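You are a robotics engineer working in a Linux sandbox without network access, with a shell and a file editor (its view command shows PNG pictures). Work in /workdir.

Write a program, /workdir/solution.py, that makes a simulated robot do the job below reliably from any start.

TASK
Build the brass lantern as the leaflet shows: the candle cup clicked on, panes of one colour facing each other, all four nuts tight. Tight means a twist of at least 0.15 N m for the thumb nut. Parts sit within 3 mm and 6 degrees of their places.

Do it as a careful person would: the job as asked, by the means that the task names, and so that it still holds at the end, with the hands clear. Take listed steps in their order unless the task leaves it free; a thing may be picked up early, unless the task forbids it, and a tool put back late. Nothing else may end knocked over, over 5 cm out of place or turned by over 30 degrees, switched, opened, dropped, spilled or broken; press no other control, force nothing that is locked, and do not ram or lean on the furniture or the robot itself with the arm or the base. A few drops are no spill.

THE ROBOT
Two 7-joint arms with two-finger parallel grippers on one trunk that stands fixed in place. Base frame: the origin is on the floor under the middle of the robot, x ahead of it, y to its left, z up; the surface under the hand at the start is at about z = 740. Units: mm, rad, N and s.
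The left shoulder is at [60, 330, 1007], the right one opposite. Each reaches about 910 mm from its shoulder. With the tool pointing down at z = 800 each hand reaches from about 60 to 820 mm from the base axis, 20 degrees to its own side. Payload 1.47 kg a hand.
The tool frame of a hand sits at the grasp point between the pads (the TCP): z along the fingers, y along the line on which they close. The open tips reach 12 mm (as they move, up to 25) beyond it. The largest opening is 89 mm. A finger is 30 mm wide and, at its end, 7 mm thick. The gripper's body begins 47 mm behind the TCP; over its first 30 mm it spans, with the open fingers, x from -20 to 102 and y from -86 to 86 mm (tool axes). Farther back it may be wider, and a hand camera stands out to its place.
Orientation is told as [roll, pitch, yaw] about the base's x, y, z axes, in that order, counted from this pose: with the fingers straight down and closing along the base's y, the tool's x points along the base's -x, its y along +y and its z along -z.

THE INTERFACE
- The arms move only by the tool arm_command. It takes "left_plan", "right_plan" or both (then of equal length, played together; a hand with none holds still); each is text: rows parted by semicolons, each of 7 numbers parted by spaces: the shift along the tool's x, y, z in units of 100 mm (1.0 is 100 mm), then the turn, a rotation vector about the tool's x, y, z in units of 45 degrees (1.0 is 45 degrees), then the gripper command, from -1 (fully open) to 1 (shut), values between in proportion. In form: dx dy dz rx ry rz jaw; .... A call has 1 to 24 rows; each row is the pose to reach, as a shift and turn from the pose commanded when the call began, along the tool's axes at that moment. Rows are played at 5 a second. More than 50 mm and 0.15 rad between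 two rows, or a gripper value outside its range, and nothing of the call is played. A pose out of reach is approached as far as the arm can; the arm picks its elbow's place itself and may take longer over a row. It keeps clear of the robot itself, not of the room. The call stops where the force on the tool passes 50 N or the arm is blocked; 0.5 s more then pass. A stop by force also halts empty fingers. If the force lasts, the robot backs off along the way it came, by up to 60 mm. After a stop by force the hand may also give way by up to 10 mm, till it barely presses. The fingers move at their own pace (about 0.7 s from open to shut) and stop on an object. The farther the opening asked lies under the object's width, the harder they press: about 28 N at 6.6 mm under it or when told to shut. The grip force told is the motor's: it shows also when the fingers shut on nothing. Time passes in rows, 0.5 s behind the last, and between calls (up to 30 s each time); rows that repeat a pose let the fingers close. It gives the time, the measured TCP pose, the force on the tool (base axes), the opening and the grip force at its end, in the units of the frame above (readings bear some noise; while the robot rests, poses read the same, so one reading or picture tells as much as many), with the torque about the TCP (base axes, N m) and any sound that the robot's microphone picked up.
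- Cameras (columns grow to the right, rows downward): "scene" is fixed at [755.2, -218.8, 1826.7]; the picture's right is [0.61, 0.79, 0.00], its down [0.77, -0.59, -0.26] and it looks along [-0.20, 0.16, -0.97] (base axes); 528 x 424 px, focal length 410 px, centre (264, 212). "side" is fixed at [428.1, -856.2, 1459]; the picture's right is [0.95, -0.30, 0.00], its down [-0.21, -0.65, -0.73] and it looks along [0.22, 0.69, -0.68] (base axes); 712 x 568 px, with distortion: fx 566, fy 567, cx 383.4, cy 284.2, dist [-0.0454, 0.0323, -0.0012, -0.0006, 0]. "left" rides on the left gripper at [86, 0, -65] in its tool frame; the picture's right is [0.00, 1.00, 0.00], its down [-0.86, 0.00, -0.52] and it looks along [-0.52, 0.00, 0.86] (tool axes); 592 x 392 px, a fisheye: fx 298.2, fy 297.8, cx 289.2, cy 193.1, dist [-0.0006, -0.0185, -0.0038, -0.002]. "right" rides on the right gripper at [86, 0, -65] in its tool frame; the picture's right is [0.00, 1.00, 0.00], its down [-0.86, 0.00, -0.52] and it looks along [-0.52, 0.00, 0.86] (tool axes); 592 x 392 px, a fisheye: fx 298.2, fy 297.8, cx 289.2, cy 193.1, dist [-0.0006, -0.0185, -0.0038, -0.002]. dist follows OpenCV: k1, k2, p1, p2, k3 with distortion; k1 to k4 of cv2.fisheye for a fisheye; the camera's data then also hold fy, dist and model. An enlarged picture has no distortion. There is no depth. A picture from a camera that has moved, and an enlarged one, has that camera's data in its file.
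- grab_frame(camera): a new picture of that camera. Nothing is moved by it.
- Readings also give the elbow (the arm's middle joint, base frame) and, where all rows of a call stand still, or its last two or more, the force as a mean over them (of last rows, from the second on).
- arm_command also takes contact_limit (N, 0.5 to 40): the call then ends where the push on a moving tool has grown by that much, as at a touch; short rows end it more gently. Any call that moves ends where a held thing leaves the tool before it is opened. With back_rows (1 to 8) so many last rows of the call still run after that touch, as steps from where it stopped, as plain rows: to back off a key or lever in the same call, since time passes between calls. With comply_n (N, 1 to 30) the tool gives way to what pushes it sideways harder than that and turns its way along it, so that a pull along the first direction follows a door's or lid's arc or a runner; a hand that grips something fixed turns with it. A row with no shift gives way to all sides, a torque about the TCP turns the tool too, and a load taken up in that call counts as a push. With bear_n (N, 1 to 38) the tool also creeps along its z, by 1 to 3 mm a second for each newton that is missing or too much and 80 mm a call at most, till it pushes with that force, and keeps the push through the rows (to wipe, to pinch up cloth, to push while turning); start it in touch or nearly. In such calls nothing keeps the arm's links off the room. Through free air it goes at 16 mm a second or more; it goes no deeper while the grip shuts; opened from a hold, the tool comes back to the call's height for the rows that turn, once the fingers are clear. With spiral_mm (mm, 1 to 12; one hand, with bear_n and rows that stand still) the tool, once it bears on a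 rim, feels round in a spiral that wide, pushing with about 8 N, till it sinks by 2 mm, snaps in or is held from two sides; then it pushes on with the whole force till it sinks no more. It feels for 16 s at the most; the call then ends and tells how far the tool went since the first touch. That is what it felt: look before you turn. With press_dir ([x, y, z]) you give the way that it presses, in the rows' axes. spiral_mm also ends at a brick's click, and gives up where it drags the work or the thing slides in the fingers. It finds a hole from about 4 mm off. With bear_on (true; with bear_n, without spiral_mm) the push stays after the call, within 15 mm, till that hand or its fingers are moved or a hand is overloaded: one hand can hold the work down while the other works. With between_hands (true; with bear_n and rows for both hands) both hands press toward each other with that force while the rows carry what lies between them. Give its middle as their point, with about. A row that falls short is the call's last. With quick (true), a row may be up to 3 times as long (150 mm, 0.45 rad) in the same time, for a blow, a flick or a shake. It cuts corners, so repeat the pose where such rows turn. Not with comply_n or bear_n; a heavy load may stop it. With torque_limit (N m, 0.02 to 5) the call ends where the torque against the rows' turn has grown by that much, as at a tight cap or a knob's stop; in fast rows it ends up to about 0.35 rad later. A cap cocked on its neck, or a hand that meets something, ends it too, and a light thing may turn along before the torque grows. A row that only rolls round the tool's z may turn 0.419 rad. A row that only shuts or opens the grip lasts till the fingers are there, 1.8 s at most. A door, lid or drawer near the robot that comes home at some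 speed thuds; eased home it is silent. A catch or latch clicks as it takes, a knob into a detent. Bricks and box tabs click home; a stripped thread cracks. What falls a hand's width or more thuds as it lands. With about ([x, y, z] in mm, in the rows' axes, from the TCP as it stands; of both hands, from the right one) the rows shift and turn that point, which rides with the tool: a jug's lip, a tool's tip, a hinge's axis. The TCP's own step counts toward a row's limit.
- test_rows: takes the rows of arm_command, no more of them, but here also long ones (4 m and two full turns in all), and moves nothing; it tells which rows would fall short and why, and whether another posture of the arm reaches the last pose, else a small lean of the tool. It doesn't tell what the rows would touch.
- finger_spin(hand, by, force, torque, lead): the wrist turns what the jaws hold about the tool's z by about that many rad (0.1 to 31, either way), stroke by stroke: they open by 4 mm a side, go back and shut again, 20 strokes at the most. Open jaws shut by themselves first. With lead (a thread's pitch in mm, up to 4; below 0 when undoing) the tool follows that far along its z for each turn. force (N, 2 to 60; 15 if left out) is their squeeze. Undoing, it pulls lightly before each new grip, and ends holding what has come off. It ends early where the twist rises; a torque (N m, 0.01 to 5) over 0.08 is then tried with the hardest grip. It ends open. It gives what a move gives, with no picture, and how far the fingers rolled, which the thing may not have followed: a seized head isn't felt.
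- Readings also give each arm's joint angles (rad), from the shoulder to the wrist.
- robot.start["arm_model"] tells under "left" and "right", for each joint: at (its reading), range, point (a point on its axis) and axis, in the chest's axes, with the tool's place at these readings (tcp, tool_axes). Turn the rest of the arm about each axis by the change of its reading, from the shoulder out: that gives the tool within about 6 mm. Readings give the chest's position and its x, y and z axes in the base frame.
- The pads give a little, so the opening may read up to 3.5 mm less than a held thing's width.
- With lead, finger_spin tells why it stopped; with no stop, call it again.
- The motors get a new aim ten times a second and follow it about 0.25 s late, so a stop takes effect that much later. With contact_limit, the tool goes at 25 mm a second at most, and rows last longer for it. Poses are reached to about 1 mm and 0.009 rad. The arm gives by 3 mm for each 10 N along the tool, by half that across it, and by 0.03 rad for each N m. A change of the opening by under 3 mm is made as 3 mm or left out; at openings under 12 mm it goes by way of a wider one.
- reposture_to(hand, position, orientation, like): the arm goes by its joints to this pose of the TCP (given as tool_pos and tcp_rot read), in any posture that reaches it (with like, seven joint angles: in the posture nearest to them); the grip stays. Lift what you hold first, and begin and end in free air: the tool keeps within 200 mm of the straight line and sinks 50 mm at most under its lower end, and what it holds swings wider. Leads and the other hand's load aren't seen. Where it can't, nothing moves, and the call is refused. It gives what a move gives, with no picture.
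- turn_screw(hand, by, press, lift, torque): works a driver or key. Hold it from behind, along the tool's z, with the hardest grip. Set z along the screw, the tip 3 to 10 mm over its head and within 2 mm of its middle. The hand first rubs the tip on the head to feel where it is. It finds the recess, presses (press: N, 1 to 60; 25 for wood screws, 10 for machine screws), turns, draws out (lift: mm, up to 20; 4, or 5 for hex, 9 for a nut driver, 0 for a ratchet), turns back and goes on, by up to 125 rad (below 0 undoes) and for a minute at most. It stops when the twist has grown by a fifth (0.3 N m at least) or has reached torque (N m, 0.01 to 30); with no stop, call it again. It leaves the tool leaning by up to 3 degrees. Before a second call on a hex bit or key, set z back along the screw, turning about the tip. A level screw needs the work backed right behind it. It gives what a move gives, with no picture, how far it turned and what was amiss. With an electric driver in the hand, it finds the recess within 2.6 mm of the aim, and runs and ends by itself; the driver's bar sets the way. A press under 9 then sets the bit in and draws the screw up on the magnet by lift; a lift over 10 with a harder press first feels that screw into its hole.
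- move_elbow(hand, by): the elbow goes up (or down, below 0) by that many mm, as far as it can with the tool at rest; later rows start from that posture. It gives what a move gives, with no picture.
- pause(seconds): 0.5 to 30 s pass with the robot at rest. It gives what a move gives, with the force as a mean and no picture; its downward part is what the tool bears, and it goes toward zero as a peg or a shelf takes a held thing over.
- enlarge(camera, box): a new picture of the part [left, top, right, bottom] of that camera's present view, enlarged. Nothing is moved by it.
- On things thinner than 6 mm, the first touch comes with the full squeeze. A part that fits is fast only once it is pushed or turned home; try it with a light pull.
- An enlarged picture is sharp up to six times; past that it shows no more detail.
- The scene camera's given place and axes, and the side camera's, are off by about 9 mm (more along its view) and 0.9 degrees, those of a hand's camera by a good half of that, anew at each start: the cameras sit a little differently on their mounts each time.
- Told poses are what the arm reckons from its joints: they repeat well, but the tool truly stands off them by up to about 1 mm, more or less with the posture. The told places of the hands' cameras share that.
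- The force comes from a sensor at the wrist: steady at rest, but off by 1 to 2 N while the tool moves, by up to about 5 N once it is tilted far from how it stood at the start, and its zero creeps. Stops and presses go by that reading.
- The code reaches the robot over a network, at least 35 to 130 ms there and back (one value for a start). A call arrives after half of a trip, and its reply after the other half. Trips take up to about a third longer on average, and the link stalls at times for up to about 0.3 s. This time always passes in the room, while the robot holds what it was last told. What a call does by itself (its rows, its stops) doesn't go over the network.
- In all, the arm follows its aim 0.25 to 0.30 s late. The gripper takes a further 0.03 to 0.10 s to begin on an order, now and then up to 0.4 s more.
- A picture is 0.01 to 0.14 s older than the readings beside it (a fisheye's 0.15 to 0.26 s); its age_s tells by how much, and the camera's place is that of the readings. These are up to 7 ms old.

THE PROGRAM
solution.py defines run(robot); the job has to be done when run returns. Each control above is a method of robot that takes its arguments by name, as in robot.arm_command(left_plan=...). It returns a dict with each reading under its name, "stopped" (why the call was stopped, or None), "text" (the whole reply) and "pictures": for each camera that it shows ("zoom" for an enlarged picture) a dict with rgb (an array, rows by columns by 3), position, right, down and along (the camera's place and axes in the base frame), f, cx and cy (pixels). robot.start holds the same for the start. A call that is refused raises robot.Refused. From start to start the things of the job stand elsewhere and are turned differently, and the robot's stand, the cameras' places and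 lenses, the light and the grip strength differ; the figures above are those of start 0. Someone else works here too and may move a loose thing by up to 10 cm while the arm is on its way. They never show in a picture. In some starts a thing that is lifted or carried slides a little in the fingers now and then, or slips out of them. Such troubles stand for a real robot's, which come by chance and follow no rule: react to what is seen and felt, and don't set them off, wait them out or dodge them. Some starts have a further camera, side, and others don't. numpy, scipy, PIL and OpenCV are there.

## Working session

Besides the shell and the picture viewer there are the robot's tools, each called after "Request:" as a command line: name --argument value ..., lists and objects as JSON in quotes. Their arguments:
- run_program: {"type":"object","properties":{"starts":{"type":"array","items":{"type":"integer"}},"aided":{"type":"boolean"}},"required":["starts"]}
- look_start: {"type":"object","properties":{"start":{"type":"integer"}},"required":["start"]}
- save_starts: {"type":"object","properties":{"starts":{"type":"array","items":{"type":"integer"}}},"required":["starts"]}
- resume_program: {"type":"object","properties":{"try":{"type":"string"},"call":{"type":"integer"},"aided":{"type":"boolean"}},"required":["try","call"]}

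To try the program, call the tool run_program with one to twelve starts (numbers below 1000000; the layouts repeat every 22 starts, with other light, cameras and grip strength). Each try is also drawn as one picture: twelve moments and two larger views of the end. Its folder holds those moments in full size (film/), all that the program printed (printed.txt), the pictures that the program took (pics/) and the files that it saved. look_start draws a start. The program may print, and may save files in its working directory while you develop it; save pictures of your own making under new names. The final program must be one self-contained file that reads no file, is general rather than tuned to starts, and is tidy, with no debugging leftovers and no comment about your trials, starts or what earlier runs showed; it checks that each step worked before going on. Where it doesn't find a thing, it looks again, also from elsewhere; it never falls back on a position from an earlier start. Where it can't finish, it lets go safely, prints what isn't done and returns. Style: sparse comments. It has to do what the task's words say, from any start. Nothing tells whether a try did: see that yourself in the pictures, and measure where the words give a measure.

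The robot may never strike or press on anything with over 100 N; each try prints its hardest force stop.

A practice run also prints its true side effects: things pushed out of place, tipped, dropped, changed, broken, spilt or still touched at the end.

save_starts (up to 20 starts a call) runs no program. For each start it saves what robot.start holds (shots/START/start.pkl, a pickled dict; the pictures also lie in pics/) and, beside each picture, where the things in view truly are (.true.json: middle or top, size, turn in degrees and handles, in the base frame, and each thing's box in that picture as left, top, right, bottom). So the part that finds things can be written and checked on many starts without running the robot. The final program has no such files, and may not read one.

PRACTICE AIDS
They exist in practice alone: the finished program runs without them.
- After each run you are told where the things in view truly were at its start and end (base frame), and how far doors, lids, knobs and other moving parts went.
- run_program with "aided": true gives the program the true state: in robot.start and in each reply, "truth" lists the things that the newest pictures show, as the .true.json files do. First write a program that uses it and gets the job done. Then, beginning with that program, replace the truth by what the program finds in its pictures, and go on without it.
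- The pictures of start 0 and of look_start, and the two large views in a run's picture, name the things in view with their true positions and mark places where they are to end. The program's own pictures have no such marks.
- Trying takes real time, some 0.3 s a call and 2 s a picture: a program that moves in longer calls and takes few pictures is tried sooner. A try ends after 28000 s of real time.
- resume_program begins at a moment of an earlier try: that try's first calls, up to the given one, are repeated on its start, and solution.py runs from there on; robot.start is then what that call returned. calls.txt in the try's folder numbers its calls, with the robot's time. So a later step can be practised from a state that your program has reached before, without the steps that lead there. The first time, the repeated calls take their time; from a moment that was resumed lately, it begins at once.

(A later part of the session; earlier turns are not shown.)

```bash
cd /workdir; sed -n 1,480p src/h_job.py
```

```text
# ---------------------------------------------------------------- the job

# The height over the table of each part's underside where it meets the lantern, and where it ends.
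HEIGHTS = {
    "cup": (33, FLOOR_Z), "candle": (51, 36), "post": (ROD_TOP_Z, FLOOR_Z), "panel": (POST_TOP_Z, FLOOR_Z),
    "pane": (POST_TOP_Z, FLOOR_Z + 36), "roof": (ROD_TOP_Z, POST_TOP_Z), "nut": (ROD_TOP_Z, ROOF_TOP_Z),
}
OVER_RODS = ROD_TOP_Z + 14
SIDES = [turn(Z, k * np.pi / 2) @ shift(y=50) for k in range(4)]
Step = namedtuple("Step", "kind colour place")
STEPS = ([Step("cup", "brass", np.eye(4)), Step("candle", "white", np.eye(4))]
         + [Step("post", "dark", shift(*rod)) for rod in RODS]
         + [Step("panel", "brass", side) for side in SIDES]
         + [Step("pane", colour, side) for colour, side in zip(("blue", "orange") * 2, SIDES)]
         + [Step("roof", "brass", np.eye(4))]
         + [Step("nut", "brass", shift(*rod)) for rod in RODS])
NUDGES = [(0, 0), (0, 0), (1.3, 0), (-1.3, 0), (0, 1.3), (0, -1.3)]
PITCH, TWIST = 1.0, 0.3
# With a safe grip on a panel the hand would meet the candle. So it slides this far alone, or its pane pushes it home.
PANEL_GAP = 8


def seats_of(step):
    return alike(step.kind, shift(z=HEIGHTS[step.kind][1]) @ step.place)


def fills(part, step):
    return part.kind == step.kind and part.seat is not None and norm((part.seat - step.place)[:2, 3]) < 1


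class Builder:
    def __init__(self, robot):
        self.robot, self.readings = robot, dict(robot.start)
        self.hands = [Hand(robot, name, self.readings) for name in ("left", "right")]
        self.parts, self.refuted, self.pushed = [], [], []
        self.tries = self.misses = self.searches = 0
        self.outline = self.places = self.margins = self.site = None

    def loose(self, kind, colour=None):
        return [part for part in self.parts
                if part.kind == kind and part.seat is None and colour in (None, part.colour)]

    @property
    def foot(self):
        return self.loose("foot")[0]

    @property
    def built(self):
        return [part for part in self.parts if part.seat is not None]

    @property
    def undone(self):
        return [step for step in STEPS if not any(part.home and fills(part, step) for part in self.built)]

    @property
    def due(self):
        """The steps of the leaflet's first unfinished stage; their order is free."""
        undone = self.undone
        return [step for step in undone if step.kind == undone[0].kind]

    @property
    def slots(self):
        return [rack.pose @ shift(x, y, BOARD - TABLE) @ turn(Z, np.pi / 2) for rack in self.loose("rack") for x, y in HOLDERS]

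    @property
    def carrier(self):
        return next((hand for hand in self.hands if hand.load), None)

    def other(self, hand):
        return self.hands[hand is self.hands[0]]

    def besides(self, *parts):
        return [part for part in self.parts if part not in parts]

    # ------------------------------------------------------------ moving about

    def room(self, hand, T):
        others = self.besides(hand.load)
        gap = clearance(hand.load.shape, T @ hand.in_hand, others) if hand.load else np.inf
        openings = {round(hand.opening)} if hand.load else {0, round(hand.width), round(hand.opening)}
        return min(gap, *(clearance(gripper_shape(opening), T, others) for opening in openings))

    def lifted(self, hand, T, level):
        """The pose raised till nothing of the hand or its load is under the level."""
        points = [apply(T, gripper_shape(round(opening)).corners) for opening in (hand.opening, hand.width)]
        if hand.load:
            points.append(apply(T @ hand.in_hand, hand.load.shape.corners))
        return hand.within_reach(shift(z=max(level - np.vstack(points)[:, 2].min(), 0)) @ T)

    def on_own_side(self, hand, T):
        beyond = (self.foot.pose[1, 3] - apply(T, [(0, 0, 0), (0, 0, -247)])[:, 1]) * hand.side
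        return beyond.max() < 90

    def park(self, hand):
        if hand.role != "parked":
            self.travel(hand, tool_pose((350, 440 * hand.side, 1020), 0.5 * hand.side), "parked")

    def travel(self, hand, goal, role="working"):
        """Only one hand works over the table at a time."""
        other = self.other(hand)
        if role == "working" and not (other.role == "watching" and self.on_own_side(hand, goal)):
            self.park(other)
        hand.role = role
        if hand.wound(role == "working"):
            high = self.lifted(hand, hand.aim, 1000)
            if high[2, 3] > hand.aim[2, 3] + 10:
                stopped = hand.move(high)
                self.check(hand, stopped != SHORT and stopped)
            self.check(hand, hand.unwind())
        self.check(hand, hand.move(*self.route(hand, goal), still=2))

    def route(self, hand, goal):
        """Poses that lead to the goal clear of all that is known. A load is carried no higher than it need be."""
        poses, heights = [hand.aim, *hand.path([goal], 35, 0.11)], []
        for T in poses:
            if hand.load and T is not poses[0] and T is not poses[-1]:
                T = shift(z=min(hand.aim[2, 3], goal[2, 3]) - T[2, 3]) @ T
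            for level in range(800 if self.parts else 920, 1000, 20):
                high = self.lifted(hand, T, level)
                if self.room(hand, high) > 13:
                    break
            heights.append(high[2, 3])
        heights = np.minimum(np.maximum.accumulate(heights), np.maximum.accumulate(heights[::-1])[::-1])
        poses = [hand.within_reach(shift(z=height - T[2, 3]) @ T) for T, height in zip(poses, maximum_filter1d(heights, 3))]
        return [T for T in poses if min(norm(T - hand.aim), norm(T - goal)) > 0.05] + [goal]

    def check(self, hand, stopped=None):
        part = hand.load
        if part:
            if stopped:
                hand.grip(0)
            part.pose = hand.pose @ hand.in_hand
            if hand.opening < 0.3 * hand.grasp.width:
                hand.load = None
                raise Mishap(f"the {part.kind} slipped out of the fingers", part)
        if stopped:
            near = min(self.besides(part, *self.built), key=lambda other: other.distance(hand.pose[None, :3, 3]), default=None)
            raise Mishap(f"the {hand.name} hand was stopped: {stopped}", None if stopped == SHORT else near)

    def feel(self, hand, goal, slow=(0,), force=4):
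        """A straight move that ends at a touch; it goes slowly round the given distances from its end.

        Tells how far short of the goal the touch was."""
        way = goal[:3, 3] - hand.aim[:3, 3]
        left, poses = norm(way), []
        while left > 0 or not poses:
            ahead = min([left - mark - 5 for mark in slow if left > mark - 4] + [40])
            left = max(left - max(ahead, 2.5), 0)
            poses.append(frame(goal[:3, 3] - unit(way) * left, goal[:3, :3]))
        hand.play(poses[:24], contact_limit=force)
        self.check(hand)
        return (goal[:3, 3] - hand.pose[:3, 3]) @ unit(way)

    def sink(self, hand, level, slow, force):
        return self.feel(hand, shift(z=level - hand.aim[2, 3]) @ hand.aim, slow, force)

    def withdraw(self, hand):
        """Straight up, till the hand and its load are clear of the lantern and of what else is near."""
        near = [part.corners[:, 2].max() for part in self.besides(hand.load)
                if norm((part.middle - hand.aim[:3, 3])[:2]) < part.shape.radius + 20]
        goal = self.lifted(hand, hand.aim, max(near + [BOARD + 20]) + 14)
        if hand.load and goal[2, 3] > hand.aim[2, 3] + 20:
            self.weigh(hand, 12)
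        if norm(goal - hand.aim) > 1:
            self.check(hand, hand.move(goal, stride=20 if hand.load else 30, still=2))

    # ------------------------------------------------------------ looking

    def look_from(self, hand, T, detail=None):
        for _ in range(10):
            T = hand.within_reach(T)
            if not self.parts or self.room(hand, T) > 25:
                break
            T = shift(z=20) @ T
        self.travel(hand, T)
        return hand.picture(detail, 15)

    def tour(self, hand, turned=0):
        return [self.look_from(hand, viewpoint(at, swing + turned, raised)) for at, swing, raised in VIEWPOINTS[hand.name]]

    def look_round(self, point, swings=(-100, -35, 35, 100), detail=None):
        hand = self.carrier or min(self.hands, key=lambda hand: norm(point - hand.shoulder) - 80 * (hand.role == "working"))
        hand.width = hand.width if hand.load else WIDEST
        bearing = hand.bearing(frame(point)) / DEG
        return [self.look_from(hand, viewpoint(point, bearing + swing, 20 - abs(swing) / 7, 270), detail) for swing in swings]

    def lacking(self, kind, colour):
        return STOCK[kind, colour] - sum((part.kind, part.colour) == (kind, colour) for part in self.parts)

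    def missing(self):
        return [Part(*sort) for sort in STOCK if self.lacking(*sort)]

    def take_stock(self):
        views = []
        for hand in self.hands:
            own = self.tour(hand)
            hand.mount = calibrate(own, hand.lens)
            for view in own:
                view.pose = view.told @ hand.mount
            hand.table = table_colour(own)
            for view in own:
                view.table = hand.table
            views += own
        survey = Survey(views, WORK_AREA)
        self.outline = survey.table_outline()
        self.register(survey)
        self.places, self.margins = survey.table_top(self.outline, self.parts)
        self.search(views)

    def register(self, survey, after_mishap=False):
        """Forgets the loose parts that the survey doesn't show in their places, and finds the missing ones."""
        for part in self.besides(self.carrier and self.carrier.load, *self.built):
            views = survey.showing(part.middle, 420)
            if len(views) < 2:
                continue
            if part.kind == "foot":
                self.find_lantern(survey)
            elif not self.refit(part, views, (2.5, 1.5, 1), 0.3) or part.tint(views, self.parts) < 0.12:
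                self.parts.remove(part)
        doubtful = []
        for sample in self.missing():
            count = self.lacking(sample.kind, sample.colour)
            found = survey.find(sample, count + (sample.kind in LOOKALIKES), self.parts, self.outline)
            if after_mishap and sample.kind in HEIGHTS:
                former = [part for part in self.refuted[-1:] if part.kind == sample.kind]
                found += survey.tumbled(sample, found[:3] + former, self.parts, self.outline)
                found += self.on_lantern(sample, survey.showing(self.foot.middle))
            elif sample.kind not in LOOKALIKES:
                self.admit([part for part in found if part.score > 0.55])
            doubtful += [part for part in found if part.tint(survey.showing(part.middle), self.parts) > 0.25]
        for _ in range(12):
            doubtful = sorted(filter(self.wanted, doubtful), key=lambda part: -part.score)
            if doubtful:
                rivals = [part for part in doubtful if norm(part.middle - doubtful[0].middle) < doubtful[0].shape.radius]
                doubtful = [part for part in doubtful if part not in rivals]
                self.admit(self.inspect(rivals))

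    def inspect(self, rivals):
        """The sightings of one place that enlarged pictures bear out; one that has led to a mishap counts for less."""
        views = self.look_round(rivals[0].middle, (-70, 0, 70), np.vstack([part.corners for part in rivals]))
        kinds = {part.kind for part in rivals}
        for sample in self.missing() if kinds & {*LOOKALIKES} else ():
            if sample.kind in {*LOOKALIKES} - kinds:
                rivals.append(sample.at(frame(rivals[0].middle - sample.shape.middle)))
        for part in rivals:
            self.refit(part, views, (2.5, 1.5, 1, 0.6), 0)
            part.score *= np.interp(part.tint(views, self.parts), (0.1, 0.6), (0, 1))
            part.score -= 0.04 * (part.propped + min(self.mishaps_at(part), 2))
            if part.kind in LOOKALIKES:
                part.score += 0.12 - 0.45 * part.spill(views, self.parts)
        return [part for part in rivals if part.score > 0.35]

    def mishaps_at(self, part):
        return sum(norm(old.middle - part.middle) < 6 for old in self.refuted)

    def on_lantern(self, sample, views):
        """Parts in a seat or lying on the foot or the roof, where their colour hardly gives them away."""
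        if sample.kind in ("post", "pane") or len(views) < 3:
            return []
        lantern = self.lantern
        views = [view.ignoring(lantern.shape, lantern.pose) for view in views]
        base = self.foot.pose @ shift(z=ROOF_TOP_Z if sample.kind == "nut" else FLOOR_Z)
        fits = [sample.at(base @ shift(*0.6 * rod) @ pose).fit(views, self.parts, (11, 11, 0.5, 1, 1, 4)).search(3)
                for rod in RODS for pose in rests(sample) if sample.kind != "roof"]
        fits = [sample.at(fit.pose).fit(views, self.parts, (2, 2, 2, 5, 5, 4)).search(2, 600).search(1.2, 400).refine()
                for fit in sorted(fits, key=lambda fit: -fit.score)[:10]]
        fits += [self.seat_fit(sample, seats_of(step)[0], views) for step in self.due if step.kind == sample.kind]
        found = [sample.at(fit.pose) for fit in fits]
        for part, fit in zip(found, fits):
            part.score, part.propped = fit.score + 0.15, True
        return [part for part in found if part.score > 0.4]

    def wanted(self, part):
        return self.lacking(part.kind, part.colour) and not any(overlap(part, old) for old in self.parts)

    def admit(self, found):
        for part in filter(self.wanted, sorted(found, key=lambda part: -part.score)):
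            slot = self.slot_of(part)
            if slot is not None:
                part.pose, part.propped = slot, False
            self.parts.append(part)
            if part.propped:
                self.note_seat(part)

    def note_seat(self, part):
        """A part may have fallen into a place of its own."""
        entry, height = HEIGHTS[part.kind]
        for step, pose in product(self.due, part.twins):
            seat = min(seats_of(step), key=lambda seat: norm(rotvec(inv(self.foot.pose @ seat) @ pose)))
            offset = inv(self.foot.pose @ seat) @ pose
            if (step[:2] == (part.kind, part.colour) and norm(offset[:2, 3]) < 3 and norm(rotvec(offset)) < 0.2
                    and offset[2, 3] < entry - height - 3):
                self.seat(part, seat, pose)

    def seat(self, part, seat, pose):
        rise = (pose - self.foot.pose @ seat)[2, 3]
        part.seat, part.rise = seat, rise * (rise > 2.5 + PANEL_GAP * (part.kind == "panel"))
        part.pose = self.foot.pose @ shift(z=part.rise) @ seat

    def seat_fit(self, part, seat, views):
        """The best fit of the part in the seat, at any height."""
        entry, height = HEIGHTS[part.kind]
        fits = [part.at(self.foot.pose @ shift(z=rise) @ seat).fit(views, self.besides(part), (0.5, 0.5, 1.5, 0.3, 0.3, 1))
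                for rise in np.arange(0, entry - height - 2, 4)]
        if fits[0].search(1, 200).refine().score > 0.45 and part.kind != "nut":
            return fits[0]
        return max([fits[0]] + [fit.search(1, 200).refine() for fit in fits[1:]], key=lambda fit: fit.score)

    def seen_in(self, part, seat, views):
        """Whether the views show the part in the seat; notes how far down it is."""
        fit = self.seat_fit(part, seat, views)
        if fit.score > 0.25:
            self.seat(part, seat, fit.pose)
        return fit.score > 0.25

    def slot_of(self, part):
        """The pose in which a sheet that is in a slot of the rack would stand straight."""
        for slot, pose in product(self.slots, part.twins) if part.kind in SHEETS else ():
            offset = inv(slot) @ pose
            if norm(offset[:3, 3] * [1, 1.6, 1]) < 9 and abs(offset[0, 0]) > 0.98 and offset[2, 2] > 0.97:
                return slot @ turn(Z, np.pi * (offset[0, 0] < 0))
        return None

    def search(self, views):
        """Looks over the whole table again, from other places, while parts are missing."""
        for turned in RANDOM.uniform(15, 40, 2) * (1, -1):
            if self.missing() and not self.carrier and self.searches < 7:
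                views = views[-11:] + [view for hand in self.hands for view in self.tour(hand, turned)]
                if self.searches and any(sample.kind in LOOKALIKES for sample in self.missing()):
                    self.parts = self.besides(*(part for kind in LOOKALIKES for part in self.loose(kind)))
                self.register(Survey(views, WORK_AREA), bool(self.loose("foot")))
                self.searches = self.searches + 1 if self.missing() else 0
        if self.missing():
            self.refuted = []

    def refit(self, part, views, reaches, least):
        """Corrects a loose part's pose, if the views show it near there."""
        slot, others = self.slot_of(part), self.besides(part)
        if slot is not None:
            seen = part.at(slot).fit(views, others, (1, 0.4, 0.4, 4, 0.3, 0.3), slot @ shift(z=7))
            seen.search(reaches[0]).refine(reaches[1:])
        elif part.propped:
            seen = part.fit(views, others, (2, 2, 1.5, 2, 2, 2)).search(reaches[0]).refine(reaches[1:])
            seen.score -= 0.03 * max(sunk(part.at(seen.pose), others) - 2.5, 0)
        else:
            rolled = [part.at(frame(part.middle) @ pose) for pose in rests(part)] if part.kind in LOOKALIKES else []
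            seen = likeliest([part.at(part.pose), *rolled], views, others, reaches)
        part.score, part.pose = seen.score, seen.pose if seen.score > least else part.pose
        return seen.score > least

    def sight_rack(self, view, slot):
        """Measures the rack's place near a slot; tells by how much it was off."""
        rack = self.loose("rack")[0]
        fit = rack.fit([view], self.parts, (2, 2, 0.3, 0.05, 0.05, 0.5), frame(slot[:3, 3])).search(1.5).refine()
        if fit.score < 0.25:
            raise Mishap("the rack is not where it was", rack)
        change, rack.pose = fit.pose @ inv(rack.pose), fit.pose
        return change

    def sight(self, hand, part):
        """Brings a part's pose up to date from a close picture."""
        if part.seat is not None:
            return self.sight_lantern(hand.picture(self.foot.corners))
        slot = self.slot_of(part)
        view = hand.picture(part.corners, 22 if slot is None else 45)
        if slot is not None:
            part.pose = self.sight_rack(view, slot) @ slot
        if not self.refit(part, [view], (2, 1.3, 0.8, 0.5), 0.4 if slot is None else 0.25):
            raise Mishap(f"the {part.kind} is not where it was", part)
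        if part.kind == "candle" and self.wick_sign(view, part.flipped) > self.wick_sign(view, part.pose):
            part.pose = part.flipped

    def wick_sign(self, view, pose):
        """Over 0 if the view shows a wick on a candle in that pose, under 0 if it shows that there is none."""
        fit = Part("wick", "white", pose).fit([view], self.parts, (0.5, 0.5, 0.5, 0, 0, 0)).search(0.6, 400)
        return sum(e.agreement(0.1).sum() - 0.2 * len(e.index) for e, _ in fit.edges(100))

    def sight_thread(self, hand, seat):
        """The roof has play on the rods, so a nut is aimed by its own rod."""
        rod = Part("thread", "brass", self.foot.pose @ shift(*seat[:2, 3]))
        fit = rod.fit([hand.picture(rod.corners, 25)], self.parts, (1.2, 1.2, 0.3, 0, 0, 0)).search(1).refine()
        if fit.score > 0.25:
            self.foot.pose = fit.pose @ shift(*-seat[:2, 3])

    @property
    def lantern(self):
        shape = merged([(self.foot.shape, np.eye(4))] + [(part.shape, shift(z=part.rise) @ part.seat) for part in self.built])
        return Part("lantern", "brass", upright(self.foot.pose, 100), shape)

    def lantern_in(self, views):
        """The foot's pose as the views show it, with all that is on it."""
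        fit = self.lantern.fit(views, self.besides(self.foot, *self.built), (2.5, 2.5, 1.2, 0.3, 0.3, 1.5))
        if fit.search(2).refine().score < 0.3:
            raise Mishap("the lantern is not where it was", self.foot)
        return fit.pose

    def sight_lantern(self, *views):
        self.foot.pose = self.lantern_in(views)
        for part in self.built:
            part.pose = self.foot.pose @ shift(z=part.rise) @ part.seat

    def find_lantern(self, survey):
        try:
            self.sight_lantern(*survey.showing(self.foot.middle))
        except Mishap:
            for found in survey.find(self.lantern, 1, self.besides(self.foot, *self.built), self.outline):
                turned = heading(found.pose[:3, 0]) - heading(self.foot.pose[:3, 0])
                self.foot.pose = found.pose @ turn(Z, wrap(turned, np.pi / 2) - turned)
                self.sight_lantern(*survey.showing(self.foot.middle))

    def tied(self, view):
        """The view, shifted so that it shows the lantern where another view did."""
        view.pose = self.foot.pose @ inv(self.lantern_in([view])) @ view.pose
        return view

    def sight_load(self, views, hand):
        """Measures how the part lies in the fingers."""
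        part, tool = hand.load, views[0].tool
        part.pose = tool @ hand.in_hand
        near, far = (part.fit(views, self.built, spread, tool @ shift(z=12)).search(spread[0]).search(1.5).refine()
                     for spread in ((1.5, 0.15, 3, 0.3, 1.5, 0.4), (5, 0.2, 8, 0.5, 6, 0.6)))
        fit = far if far.score > near.score + 0.05 else near
        if fit.score < 0.2:
            raise Mishap(f"the {part.kind} is not seen in the fingers")
        part.pose, hand.grasp = fit.pose, hand.grasp._replace(pose=inv(fit.pose) @ tool)

    def second_view(self, hand, points):
        """The other hand's view of the lantern, from across the first hand's line of sight."""
        other = self.other(hand)
        poses = lookouts(other, self.foot.pose)
        along = abs(unit(((poses @ LENS)[:, :3, 3] - self.foot.middle) * [1, 1, 0]) @ hand.aim[:3, 0])
        away = norm(poses[:, :3, 3] - other.aim[:3, 3], axis=1)
        spines = [apply(T, np.outer(np.arange(0, 301, 50), -Z)) for T in (hand.aim, *poses)]
        apart = np.array([cdist(spines[0], spine).min() for spine in spines[1:]])
        best = (other.strain(poses) + 2 * np.maximum(along - 0.75, 0) + np.minimum(away, 30) / 200
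                + np.maximum(240 - apart, 0) / 40).argmin()
        if away[best] > 20:
            self.travel(other, poses[best], "watching")
        view = other.picture(points)
        view.fingers.append((gripper_shape(round(hand.opening)), hand.pose))
        return view

    # ------------------------------------------------------------ picking and placing

    def easiest(self, part, targets, rises, by=None, obstacles=None, **wishes):
        """The (hand, grasp, target) that takes the part to one of the targets most easily, or None."""
        ways, first, by = [], part.pose, by or self.hands
        for hand, part.pose in [(hand, first) for hand in self.hands if hand.load is part] or product(by, part.twins):
            way = hand in by and plan(hand, part, targets, rises, obstacles or self.parts, tries=self.tries, **wishes)
            if way:
                ways.append((way[0] + 0.1 * (hand.role != "working"), part.pose, (hand, *way[1:])))
        _, part.pose, way = min(ways, key=lambda way: way[0], default=(0, first, None))
        return way

    def take(self, part, choose):
        """Grips the part by the grasp that choose gives; tells the hand and the part's target."""
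        for lenience in (1, 2, 3):
            way = choose()
            if not way:
                raise NoWay(f"no grasp suits the {part.kind}", part)
            hand, grasp, target = way
            if hand.load:
                return hand, target
            hand.width = grasp.opening
            self.travel(hand, part.gripped @ grasp.pose @ shift(z=-HOVER))
            self.sight(hand, part)
            goal = part.gripped @ grasp.pose
            change = inv(hand.aim) @ goal @ shift(z=-HOVER)
            near = norm(change[:3, 3]) < 12 * lenience and norm(rotvec(change)) < 0.17 * lenience
            if near and np.isfinite(hand.strain(goal)) and approach_room(grasp.opening, goal, self.parts) > 1.5:
                break
        else:
            raise Mishap(f"the {part.kind}'s pose is unclear", part)
        self.close_in(hand, part, grasp)
        return hand, target

    def close_in(self, hand, part, grasp):
        goal, hand.tare = part.gripped @ grasp.pose, hand.read("force")[2]
        self.check(hand, hand.move(goal @ shift(z=-40)))
        if self.feel(hand, goal, (0, 20)) > 4:
```

```bash
cd /workdir; sed -n 481,960p src/h_job.py
```

```text
            hand.move(goal @ shift(z=-HOVER))
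            raise Mishap(f"the fingers met something beside the {part.kind}", part)
        if part.kind in SHEETS and grasp.width > 5:
            grasp = self.reach_round_edges(hand, part, grasp)
        if not max(0.55 * grasp.width, grasp.width - 3.5) < hand.grip(0) < grasp.width + 1.8:
            hand.grip(grasp.opening)
            hand.move(goal @ shift(z=-HOVER))
            raise Mishap(f"the fingers missed the {part.kind}", part)
        hand.load, part.seat, part.propped = part, None, False
        hand.grasp = Grasp(grasp.pose, hand.opening, released(grasp.width, grasp.opening))

    def reach_round_edges(self, hand, part, grasp):
        """Feels for what a flat sheet lies on, so that the fingertips just skim it as they shut."""
        inward = part.pose[:3, 1] * np.sign(part.pose[:3, 1] @ hand.aim[:3, 2])
        deepest = frame(7 * inward) @ hand.aim
        for _ in range(2):
            growth = shift(z=tip_depth(grasp.width) - tip_depth(hand.width))
            short = self.feel(hand, deepest @ growth, (0, 8), 3)
            hand.move(frame(-0.2 * inward) @ hand.pose @ inv(growth))
            if short < 5:
                break
            hand.grip(grasp.width + 4)
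        return grasp._replace(pose=inv(part.pose) @ hand.pose)

    def weigh(self, hand, rise, most=8.5):
        """Raises the load; if it is too heavy, it has caught on something and is put back."""
        part, start = hand.load, hand.aim
        self.check(hand, hand.move(shift(z=rise) @ start, stride=min(rise / 2, 15)))
        if hand.tare - hand.read("force")[2] > most:
            self.feel(hand, start, (0, 10), 15)
            self.let_go(hand)
            raise Mishap(f"the {part.kind} is caught on something", part)

    def lift(self, hand):
        if hand.load.corners[:, 2].min() < BOARD + LIFT - 10:
            self.weigh(hand, LIFT, 6.5 if hand.load.kind == "roof" else 4)

    def let_go(self, hand):
        self.check(hand)
        hand.load = None
        hand.grip(hand.grasp.opening)
        self.withdraw(hand)

    def free_room(self, part, heights):
        """How far each place on the table is from the other parts that stand higher than it."""
        points = np.vstack([apply(other.pose, other.shape.hull) for other in self.besides(part)])
        room = np.zeros(len(heights))
        for height in np.unique(heights):
            tree = cKDTree(points[points[:, 2] > height + 5, :2])
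            room[heights == height] = tree.query(self.places[heights == height, :2])[0]
        return room

    def discomfort(self, part, hands):
        """How badly each place on the table suits the part, and whether it is flat, free and in reach."""
        heights = ground(self.places, self.parts)
        size = part.shape.radius + 10
        flat = np.all([ground(self.places + step, self.parts) == heights for step in polygon(size, 0, 8)], 0)
        track = np.linspace(self.foot.pose[:2, 3], self.site, 8)
        room = np.minimum(self.free_room(part, heights), cKDTree(track).query(self.places[:, :2])[0] - 95)
        far = np.min([norm((self.places - hand.shoulder)[:, :2], axis=1) for hand in hands], 0)
        cost = (2 * np.maximum(abs(far - 590) - 50, 0) + norm(self.places - part.middle, axis=1) / 4
                + 3 * np.maximum(size + 50 - room, 0) + 5 * np.maximum(size + 35 - self.margins, 0))
        return cost, flat & (room > min(size, 50)) & (self.margins > min(size, 50)) & (far < 690)

    def spots(self, part, hands):
        """A few places from which one of the hands can take the part."""
        cost, usable = self.discomfort(part, hands)
        found = []
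        while len(found) < 5 and usable.any():
            place = self.places[usable][cost[usable].argmin()]
            found.append(np.r_[place[:2], ground([place], self.parts)])
            usable &= norm(self.places - place, axis=1) > 40
        return found

    def ready(self, part, pose, hands):
        """Whether a hand could reach in over the end of the lying part, as it must to stand it up."""
        axis = pose[:3, 0 if part.kind in SHEETS else 2]
        place = apply(pose, part.shape.middle if part.kind in SHEETS else HOLDS[part.kind][0].place[:3, 3])
        lean, opening = (20, 88) if part.kind in SHEETS else (50, 40)
        picks = [tool_pose(place + 25 * Z, heading(axis) + flip, lean * DEG * np.cross(Z, axis)) for flip in (0, np.pi)]
        return any(min(hand.strain(T) for hand in hands) < 1.5 and clearance(gripper_shape(opening), T, self.besides(part)) > 8
                   for T in picks)

    def havens(self, part, hands):
        """Groups of poses, with their costs, in which the part can be left for one of the hands; the best first.

        A sheet that lies flat comes to a hand by way of the other one."""
        if part.kind in SHEETS:
            others = [other for other in self.besides(part) if other.kind not in TRAYS]
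            yield [(pose, min(norm(slot[:3, 3] - hand.shoulder) for hand in hands) / 200) for slot in self.slots
                   if clearance(SHAPES["pane"], shift(z=14) @ slot, others) > 6 for pose in alike(part.kind, slot)]
            hands = [self.other(hand) for hand in hands]
        spots = list(enumerate(self.spots(part, hands)))
        if part.kind not in SHEETS:
            yield [(frame(spot) @ resting(part, 0, yaw), 0.1 * rank) for rank, spot in spots for yaw in range(0, 360, 15)]
        lying = [(frame(spot) @ resting(part, 90, yaw), 0.1 * rank) for rank, spot in spots for yaw in range(0, 360, 20)]
        lying = [(pose, cost + 2 * (not self.ready(part, pose, hands))) for pose, cost in lying]
        for drop in (0, 6, 12):
            yield [(shift(z=drop) @ pose @ turn(Z, roll), cost) for pose, cost in lying for roll in (0, np.pi)]

    def way_aside(self, part, hands, **wishes):
        groups = (zip(*group) for group in self.havens(part, hands) if group)
        return next(filter(None, (self.easiest(part, targets, (28,), extra=costs, **wishes) for targets, costs in groups)), None)

    def set_aside(self, part, hands):
        """Leaves the part where one of the hands can take it anew."""
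        hand, target = self.take(part, lambda: self.way_aside(part, hands))
        self.lift(hand)
        self.travel(hand, shift(z=28) @ target @ hand.grasp.pose)
        view = hand.picture(np.vstack([part.corners, part.at(target).corners]), 20)
        if hand.grasp.width > 5:
            with suppress(Mishap):
                self.sight_load([view], hand)
        slotted = self.slot_of(part.at(target)) is not None
        if slotted:
            target = frame(self.nudge(hand)) @ self.sight_rack(view, target) @ target
        self.check(hand, hand.move(shift(z=20) @ target @ hand.grasp.pose))
        if self.sink(hand, hand.aim[2, 3] - 24, (4, 18), 4 + 3 * slotted) > 11 and self.misses % 4 < 3:
            self.misses += 1
            raise Mishap(f"the {part.kind} met something on its way down")
        self.let_go(hand)
        self.misses = 0

    def way_out(self, part, bold=False):
        """The (hand, first pose, step) of a push that takes the part to where it can be gripped, or else far."""
        costs, tree = self.discomfort(part, self.hands)[0], cKDTree(self.places[:, :2])
        options, least = {}, np.clip(self.margins[tree.query(part.middle[:2])[1]] - 4, 22, 45) if bold else 45
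        for hand, first, step, strain in pushes(self.hands, part, self.parts, bold):
            start, place = tree.query([first[:2, 3], (part.middle + step)[:2]])[1]
            repeats = sum(norm(old - first[:3, 3]) < 15 for old in self.pushed)
            cost = strain + costs[place] / 100 + 1.5 * repeats + 0.2 * self.tries * RANDOM.random()
            option = cost, hand, shift(z=1.8 * (self.margins[start] < 15)) @ first, step
            if self.margins[place] > least and option[0] < options.get(tuple(step), [np.inf])[0]:
                options[tuple(step)] = option
        if not options and bold:
            raise Mishap(f"the {part.kind} can't be gripped or pushed", part)
        if not options:
            return self.way_out(part, True)
        options = sorted(options.values(), key=lambda option: option[0])[:30]
        for _, hand, first, step in options:
            moved = part.at(frame(step - 12 * unit(step)) @ part.pose)
            if self.easiest(moved, [moved.pose], (), obstacles=[moved, *self.besides(part)]):
                return hand, first, step
        return min(options, key=lambda option: option[0] - norm(option[3]) / 30)[1:]

    def shove(self, part):
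        """Pushes a part that the fingers can't get round."""
        hand, first, step = self.way_out(part)
        self.pushed.append(first[:3, 3])
        hand.width = 0
        self.travel(hand, shift(z=40) @ first)
        if self.feel(hand, first, (0, 15), 3) < 6:
            hand.move(frame(0.6 * Z) @ hand.aim, frame(step + 6 * unit(step) + 0.6 * Z) @ hand.aim, stride=10, contact_limit=3)
        self.withdraw(hand)
        raise Mishap(f"the {part.kind} had to be pushed free", part)

    def nudge(self, hand):
        """A small level shift, another one after each miss."""
        return hand.aim[:3, :2] @ NUDGES[self.misses % len(NUDGES)] * [1, 1, 0]

    # ------------------------------------------------------------ building

    def secure_nuts(self):
        """Moves the nuts that lie on the brink of the board, from where they could roll off the table."""
        self.put_down()
        for nut in sorted(self.loose("nut"), key=lambda nut: nut.middle[0]):
            under = ground(nut.middle + polygon(14, 0, 8), self.parts)
            if np.ptp(under) > 0 and nut.middle[2] > TABLE + 17 and nut.pose[2, 2] < 0.95:
                with suppress(NoWay):
                    self.set_aside(nut, self.hands)

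    def choose_site(self):
        """The place for the foot that both arms reach best."""
        far = np.max([norm((self.places - hand.shoulder)[:, :2], axis=1) for hand in self.hands], 0)
        room = self.free_room(self.foot, self.places[:, 2]) * (ground(self.places, self.parts) == TABLE)
        cost = far + 10 * np.maximum(82 - self.margins, 0) + 12 * np.maximum(110 - room, 0)
        self.site = self.places[cost.argmin(), :2]

    def fetch_foot(self):
        """Slides the foot to its site by a rod."""
        foot = self.foot
        for _ in range(4):
            way = np.r_[self.site - foot.pose[:2, 3], 0]
            if norm(way) < 15:
                return
            rod = max(RODS, key=lambda rod: foot.pose[:3, :2] @ rod @ way)
            lead = foot.pose[:3, :2] @ rod
            angle = wrap(heading(lead) - heading(way))
            swung = 2 * np.arctan(np.tan(angle / 2) * np.exp(-norm(way) / 200)) - angle
            pull = frame(way + rot(Z * swung) @ lead - lead)
            options = []
            for hand, quarter, pitch in product(self.hands, range(4), (0, 10, 20, 30)):
                grasp = tool_pose((*rod, 124), quarter * np.pi / 2) @ turn(Y, pitch * DEG) @ shift(z=-12)
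                T = foot.pose @ grasp
                cost = sum(hand.strain(P) for P in (T, T @ shift(z=-80), pull @ T)) + 0.1 * (hand.role != "working")
                options.append((cost, hand, grasp))
            _, hand, grasp = min(options, key=lambda option: option[0])
            hand.width = 30
            self.travel(hand, foot.pose @ grasp @ shift(z=-75))
            self.sight_lantern(hand.picture(foot.corners))
            self.check(hand, hand.move(foot.pose @ grasp @ shift(z=-55)))
            if self.feel(hand, foot.pose @ grasp, ()) > 4 or not 5 < hand.grip(0) < 9:
                raise Mishap("the fingers missed the rod", foot)
            stopped = hand.move(shift(z=1) @ pull @ hand.aim, stride=14)
            hand.grip(30)
            pivot = hand.pose @ inv(grasp) @ shift(*rod, 124)
            self.check(hand, hand.move(hand.aim @ shift(z=-75), still=2))
            view = hand.picture()
            guesses = [foot.at(shift(*pivot[:2, 3], TABLE) @ turn(Z, heading(foot.pose[:3, 0]) + extra * DEG) @ shift(*-rod))
                       for extra in range(-50, 51, 4)]
            foot.pose = likeliest(guesses, [view], self.besides(foot), (3, 2, 1)).pose
            self.sight_lantern(view)
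            self.check(hand, stopped)

    def height_over(self, part, seat):
        """How far over the seat the part is; infinite if it isn't in line with it."""
        offset = inv(self.foot.pose @ seat) @ part.pose
        return offset[2, 3] if norm(offset[:2, 3]) < 3 and offset[2, 2] > 0.99 else np.inf

    def measure(self, hand):
        """Measures the lantern and the load over it, from two sides."""
        part = hand.load
        points = np.vstack([part.corners, self.foot.corners])
        own, second = hand.picture(points, 12), self.second_view(hand, points)
        if part.kind == "roof":
            # The roof hides the lantern from its own hand, so it is the roof that ties the views together.
            self.sight_load([own], hand)
            seen = part.fit([second], self.built, (2, 2, 2, 0.3, 0.3, 0.3)).search(2).refine().pose
            second.pose = part.pose @ inv(seen) @ second.pose
            self.sight_lantern(own, second)
        else:
            self.sight_lantern(own)
            self.sight_load([own, self.tied(second)], hand)

    def line_up(self, hand, seat, depth):
        """Brings the load to just over the mouth of its seat."""
        def over(rise):
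            return self.foot.pose @ shift(z=rise) @ seat @ hand.grasp.pose

        self.travel(hand, over(OVER_RODS - seat[2, 3]))
        self.measure(hand)
        if seat[2, 3] + depth < POST_TOP_Z:
            self.check(hand, hand.move(over(OVER_RODS - seat[2, 3]), still=0))
            self.check(hand, hand.move(over(depth + 14), contact_limit=4, still=2))
            self.sight_lantern(hand.picture(self.foot.corners[self.foot.corners[:, 2] < TABLE + 40], 12))
        elif hand.load.kind == "nut":
            self.sight_thread(hand, seat)
        self.check(hand, hand.move(frame(self.nudge(hand)) @ over(depth + 7), stride=20))

    def thread(self, hand, seat, depth):
        """Starts a sheet into its grooves. A corner that catches turns it almost unfelt, so it is looked at."""
        self.sink(hand, hand.aim[2, 3] - 18, (4, 11), 7)
        self.measure(hand)
        corners = apply(inv(self.foot.pose @ seat) @ hand.load.pose, [(-42.5, 0, 0), (42.5, 0, 0)])
        if corners[:, 2].max() > depth - 3 or np.ptp(corners[:, 2]) > 5 or self.height_over(hand.load, seat) > depth:
            self.misses += 1
            raise Mishap(f"the {hand.load.kind} didn't enter its grooves")

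    def lower(self, hand, seat, depth):
        """Lowers the load into its seat, whose mouth is depth over it."""
        home, kind = hand.pose[2, 3] - (hand.load.pose - self.foot.pose @ seat)[2, 3], hand.load.kind
        first = {"panel": PANEL_GAP, "nut": 5, "candle": 2}.get(kind, 4)
        for _ in range(4):
            if hand.aim[2, 3] > home + first:
                self.sink(hand, home + first, (depth - first,), 20 if kind == "candle" else 12)
            short = hand.pose[2, 3] - home
            if not first + 3 < short < depth - 4 or kind == "nut":
                break
            hand.move(frame(0.15 * hand.read("force") * [1, 1, 0] + 2 * Z) @ hand.aim, still=0)
        if short > depth - 4:
            self.misses += 1
            raise Mishap(f"the {kind} didn't go in")
        if kind != "panel" and short < 6:
            self.sink(hand, home - 5, (0, 8), 5)

    def click_on(self, hand):
        for force in (30, 38):
            stopped = hand.play([shift(z=-2 * k) @ hand.aim for k in range(1, 21)], contact_limit=force)
            clicked = "snap" in self.readings["text"]
            if not stopped:
                hand.move(hand.pose, stride=10)
            if clicked or self.feel(hand, shift(z=7) @ hand.aim, (0, 5), 3) > 2:
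                return
        raise Mishap("the cup didn't click on")

    def screw_down(self, hand, seat):
        lowest = (self.foot.pose @ seat)[2, 3] + 34
        hand.load, hand.width = None, hand.grasp.opening
        for _ in range(7):
            if hand.aim[2, 3] < lowest and hand.opening > hand.grasp.width + 4:
                self.check(hand, hand.move(shift(z=lowest + 2 - hand.aim[2, 3]) @ hand.aim))
            if "twist" in (hand.act("finger_spin", by=16, lead=PITCH, torque=TWIST)["stopped"] or ""):
                return True
        return False

    def confirm(self, hand, part, seat):
        """Looks whether the part is in its seat, and how far down."""
        points = np.vstack([part.corners, self.foot.corners])
        views = [] if part.kind == "roof" else [hand.picture(points, 12)]
        if not self.seen_in(part, seat, [self.tied(view) for view in views + [self.second_view(hand, points)]]):
            raise Mishap(f"the {part.kind} is not in its place")

    def candidates(self):
        """The parts that could go in next, the most urgent first."""
        begun = [part for part in self.built if not part.home]
        if self.carrier or begun:
            return [self.carrier.load] if self.carrier else begun
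        wanted = {step[:2] for step in self.due}
        if not any(self.loose(*sort) for sort in wanted):
            self.search([])
        return sorted((part for sort in wanted for part in self.loose(*sort)), key=lambda part: (
            not part.propped, self.slot_of(part) is None, min(norm(part.middle - hand.shoulder) for hand in self.hands)))

    def way_in(self, part, seats, **wishes):
        """The (hand, grasp, seat) that takes the part into one of the seats, or None."""
        gap = PANEL_GAP * (part.kind == "panel")
        base = self.foot.pose @ shift(z=gap)
        way = self.easiest(part, [base @ seat for seat in seats], (OVER_RODS - seats[0][2, 3] - gap,),
                           allowed=from_above if part.kind == "nut" else lambda poses: poses[:, 2, 2] < -0.7, **wishes)
        return way and (way[0], way[1], inv(base) @ way[2])

    def offer(self, giver, tool, seats, room):
        """The giver's load at that tool pose, and the grasp by which the other hand could take it to a seat."""
        sheet, others = giver.load.at(tool @ giver.in_hand), self.besides(giver.load)
        fingers = [Part("hand", None, tool @ shift(x), gripper_shape(round(giver.grasp.width + 8))) for x in (-3, 3)]
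        way = self.way_in(sheet, seats, by=[self.other(giver)], obstacles=[sheet, *fingers, *others])
        return way and approach_room(way[1].opening, sheet.pose @ way[1].pose, others) > room and (sheet.pose, way[1])

    def hand_over(self, part, seats, takers):
        """Takes a sheet by an end and passes it to the other hand, which grips it by a long edge."""
        giver, _ = self.take(part, lambda: self.way_aside(part, takers, by=[self.other(hand) for hand in takers], allowed=by_an_end))
        self.lift(giver)
        taker = self.other(giver)
        for room in (15, 10, 10):
            free = (T for T in meetings(giver, taker, self.foot.pose[:2, 3]) if self.room(giver, T) > 25)
            meeting = next((T for T in islice(free, 0, 150, 6) if self.offer(giver, T, seats, room)), None)
            if meeting is not None:
                self.travel(giver, meeting)
                self.sight_load([giver.picture(part.corners, 20)], giver)
                offer = self.offer(giver, giver.pose, seats, 4)
                if offer:
                    break
        else:
            raise NoWay(f"the hands can't meet over the {part.kind}")
        pose, grasp = offer
        taker.width = grasp.opening
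        self.travel(taker, pose @ grasp.pose @ shift(z=-75), "taking")
        self.check(giver)
        part.pose, taker.role = pose, "working"
        self.close_in(taker, part, grasp)
        giver.load = None
        giver.grip(giver.grasp.width + 8)
        self.check(giver, giver.move(giver.aim @ shift(z=-50)))

    def fetch(self, part, seats):
        """Takes the part by a grasp that lets it go into its seat, after a change of grasp if need be."""
        for _ in range(3):
            try:
                return self.take(part, lambda: self.way_in(part, seats))
            except NoWay:
                if part.seat is not None:
                    raise
            top = self.foot.pose @ tool_pose((*seats[0][:2, 3], OVER_RODS + 2 * part.shape.middle[2] + 10), 0)
            hands = sorted(self.hands, key=lambda hand: -hand.posture(top)[0])
            hands = hands if hands[1].posture(top)[0] > 15 else hands[:1]
            if part.kind in SHEETS:
                with suppress(NoWay):
                    self.hand_over(part, seats, hands)
                    continue
            self.set_aside(part, hands)
        return self.take(part, lambda: self.way_in(part, seats))

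    def put_in(self, part, seats):
        """Takes the part into its seat as far as one grasp allows; tells whether it is home."""
        kind, depth = part.kind, HEIGHTS[part.kind][0] - seats[0][2, 3]
        begun = part.seat is not None
        hand, seat = self.fetch(part, [part.seat] if begun else seats)
        if not begun:
            self.lift(hand)
            self.line_up(hand, seat, depth)
            if kind in SHEETS:
                self.thread(hand, seat, depth)
        self.lower(hand, seat, depth)
        if kind == "cup":
            self.click_on(hand)
        part.seat, part.fast = seat, False
        try:
            part.fast = kind != "nut" or self.screw_down(hand, seat)
            self.let_go(hand)
            self.confirm(hand, part, seat)
        except Mishap as mishap:
            raise Mishap(str(mishap), part) from mishap
        return part.home

    def fit_next(self):
        parts = self.candidates()
        for part in parts:
            if part.kind in SHEETS and abs(part.pose[2, 2]) < 0.8 and self.mishaps_at(part) % 3 == 2 and not self.carrier:
                continue
            step = next(step for step in self.due if step.colour == part.colour and (part.seat is None or fills(part, step)))
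            try:
                if not any(self.put_in(part, seats_of(step)) for _ in range(2)):
                    raise Mishap(f"the {part.kind} is not home")
                return
            except NoWay:
                if self.carrier or part.seat is not None:
                    raise
        if not parts:
            raise Mishap(f"no {self.due[0].kind} is to be found")
        self.shove(parts[self.tries % len(parts)])

    def recover(self, mishap):
        for hand in sorted(self.hands, key=lambda hand: hand.role == "working"):
            if hand.role == "watching" and self.tries > 2:
                self.park(hand)
            if hand.role == "working":
                if not hand.load and hand.width == 0:
                    hand.grip(hand.grasp.opening if hand.grasp else 30)
                self.withdraw(hand)
        part = mishap.part
        if part:
            views = self.look_round(part.middle)
            if part.kind in HEIGHTS and part in self.besides(self.carrier and self.carrier.load):
                if part.seat is None or not self.seen_in(part, part.seat, views):
                    self.parts.remove(part)
                    self.refuted.append(part)
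            self.register(Survey(views, WORK_AREA), True)
            if self.lacking(part.kind, part.colour):
                self.search(views)
        if self.tries % 8 == 7:
            self.put_down()

    def persist(self, step, *arguments):
        """Does the step, and tries again after each mishap."""
        trouble, self.misses = None, 0
        for self.tries in range(20):
            try:
                if trouble:
                    self.recover(trouble)
                return step(*arguments)
            except Mishap as mishap:
                trouble = mishap
        raise trouble

    def build(self):
        self.take_stock()
        if not self.loose("foot"):
            raise Mishap("the foot is not to be found")
        self.choose_site()
        self.persist(self.secure_nuts)
        self.persist(self.fetch_foot)
        while self.undone:
            self.persist(self.fit_next)

    def put_down(self):
        if self.carrier:
            self.set_aside(self.carrier.load, self.hands)

    def stand_clear(self):
        for hand in sorted(self.hands, key=lambda hand: hand.role != "working"):
            self.park(hand)


def from_above(poses):
    return (poses[:, 2, 2] < -0.998) & (poses[:, 2, 3] > 31) & (abs(poses[:, :2, 3]).max(1) < 2.5)


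def by_an_end(poses):
    return abs(poses[:, 0] @ (0, 0, 20, 1)) > 18


def run(robot):
    builder = Builder(robot)
    for stage in (builder.build, lambda: builder.persist(builder.put_down), lambda: builder.persist(builder.stand_clear)):
        try:
            stage()
        except Mishap as trouble:
            print(f"Gave up: {trouble}.")
    left = [step.kind for step in builder.undone]
    print(f"Not fitted: {', '.join(left)}." if left else "The lantern is built.")
```

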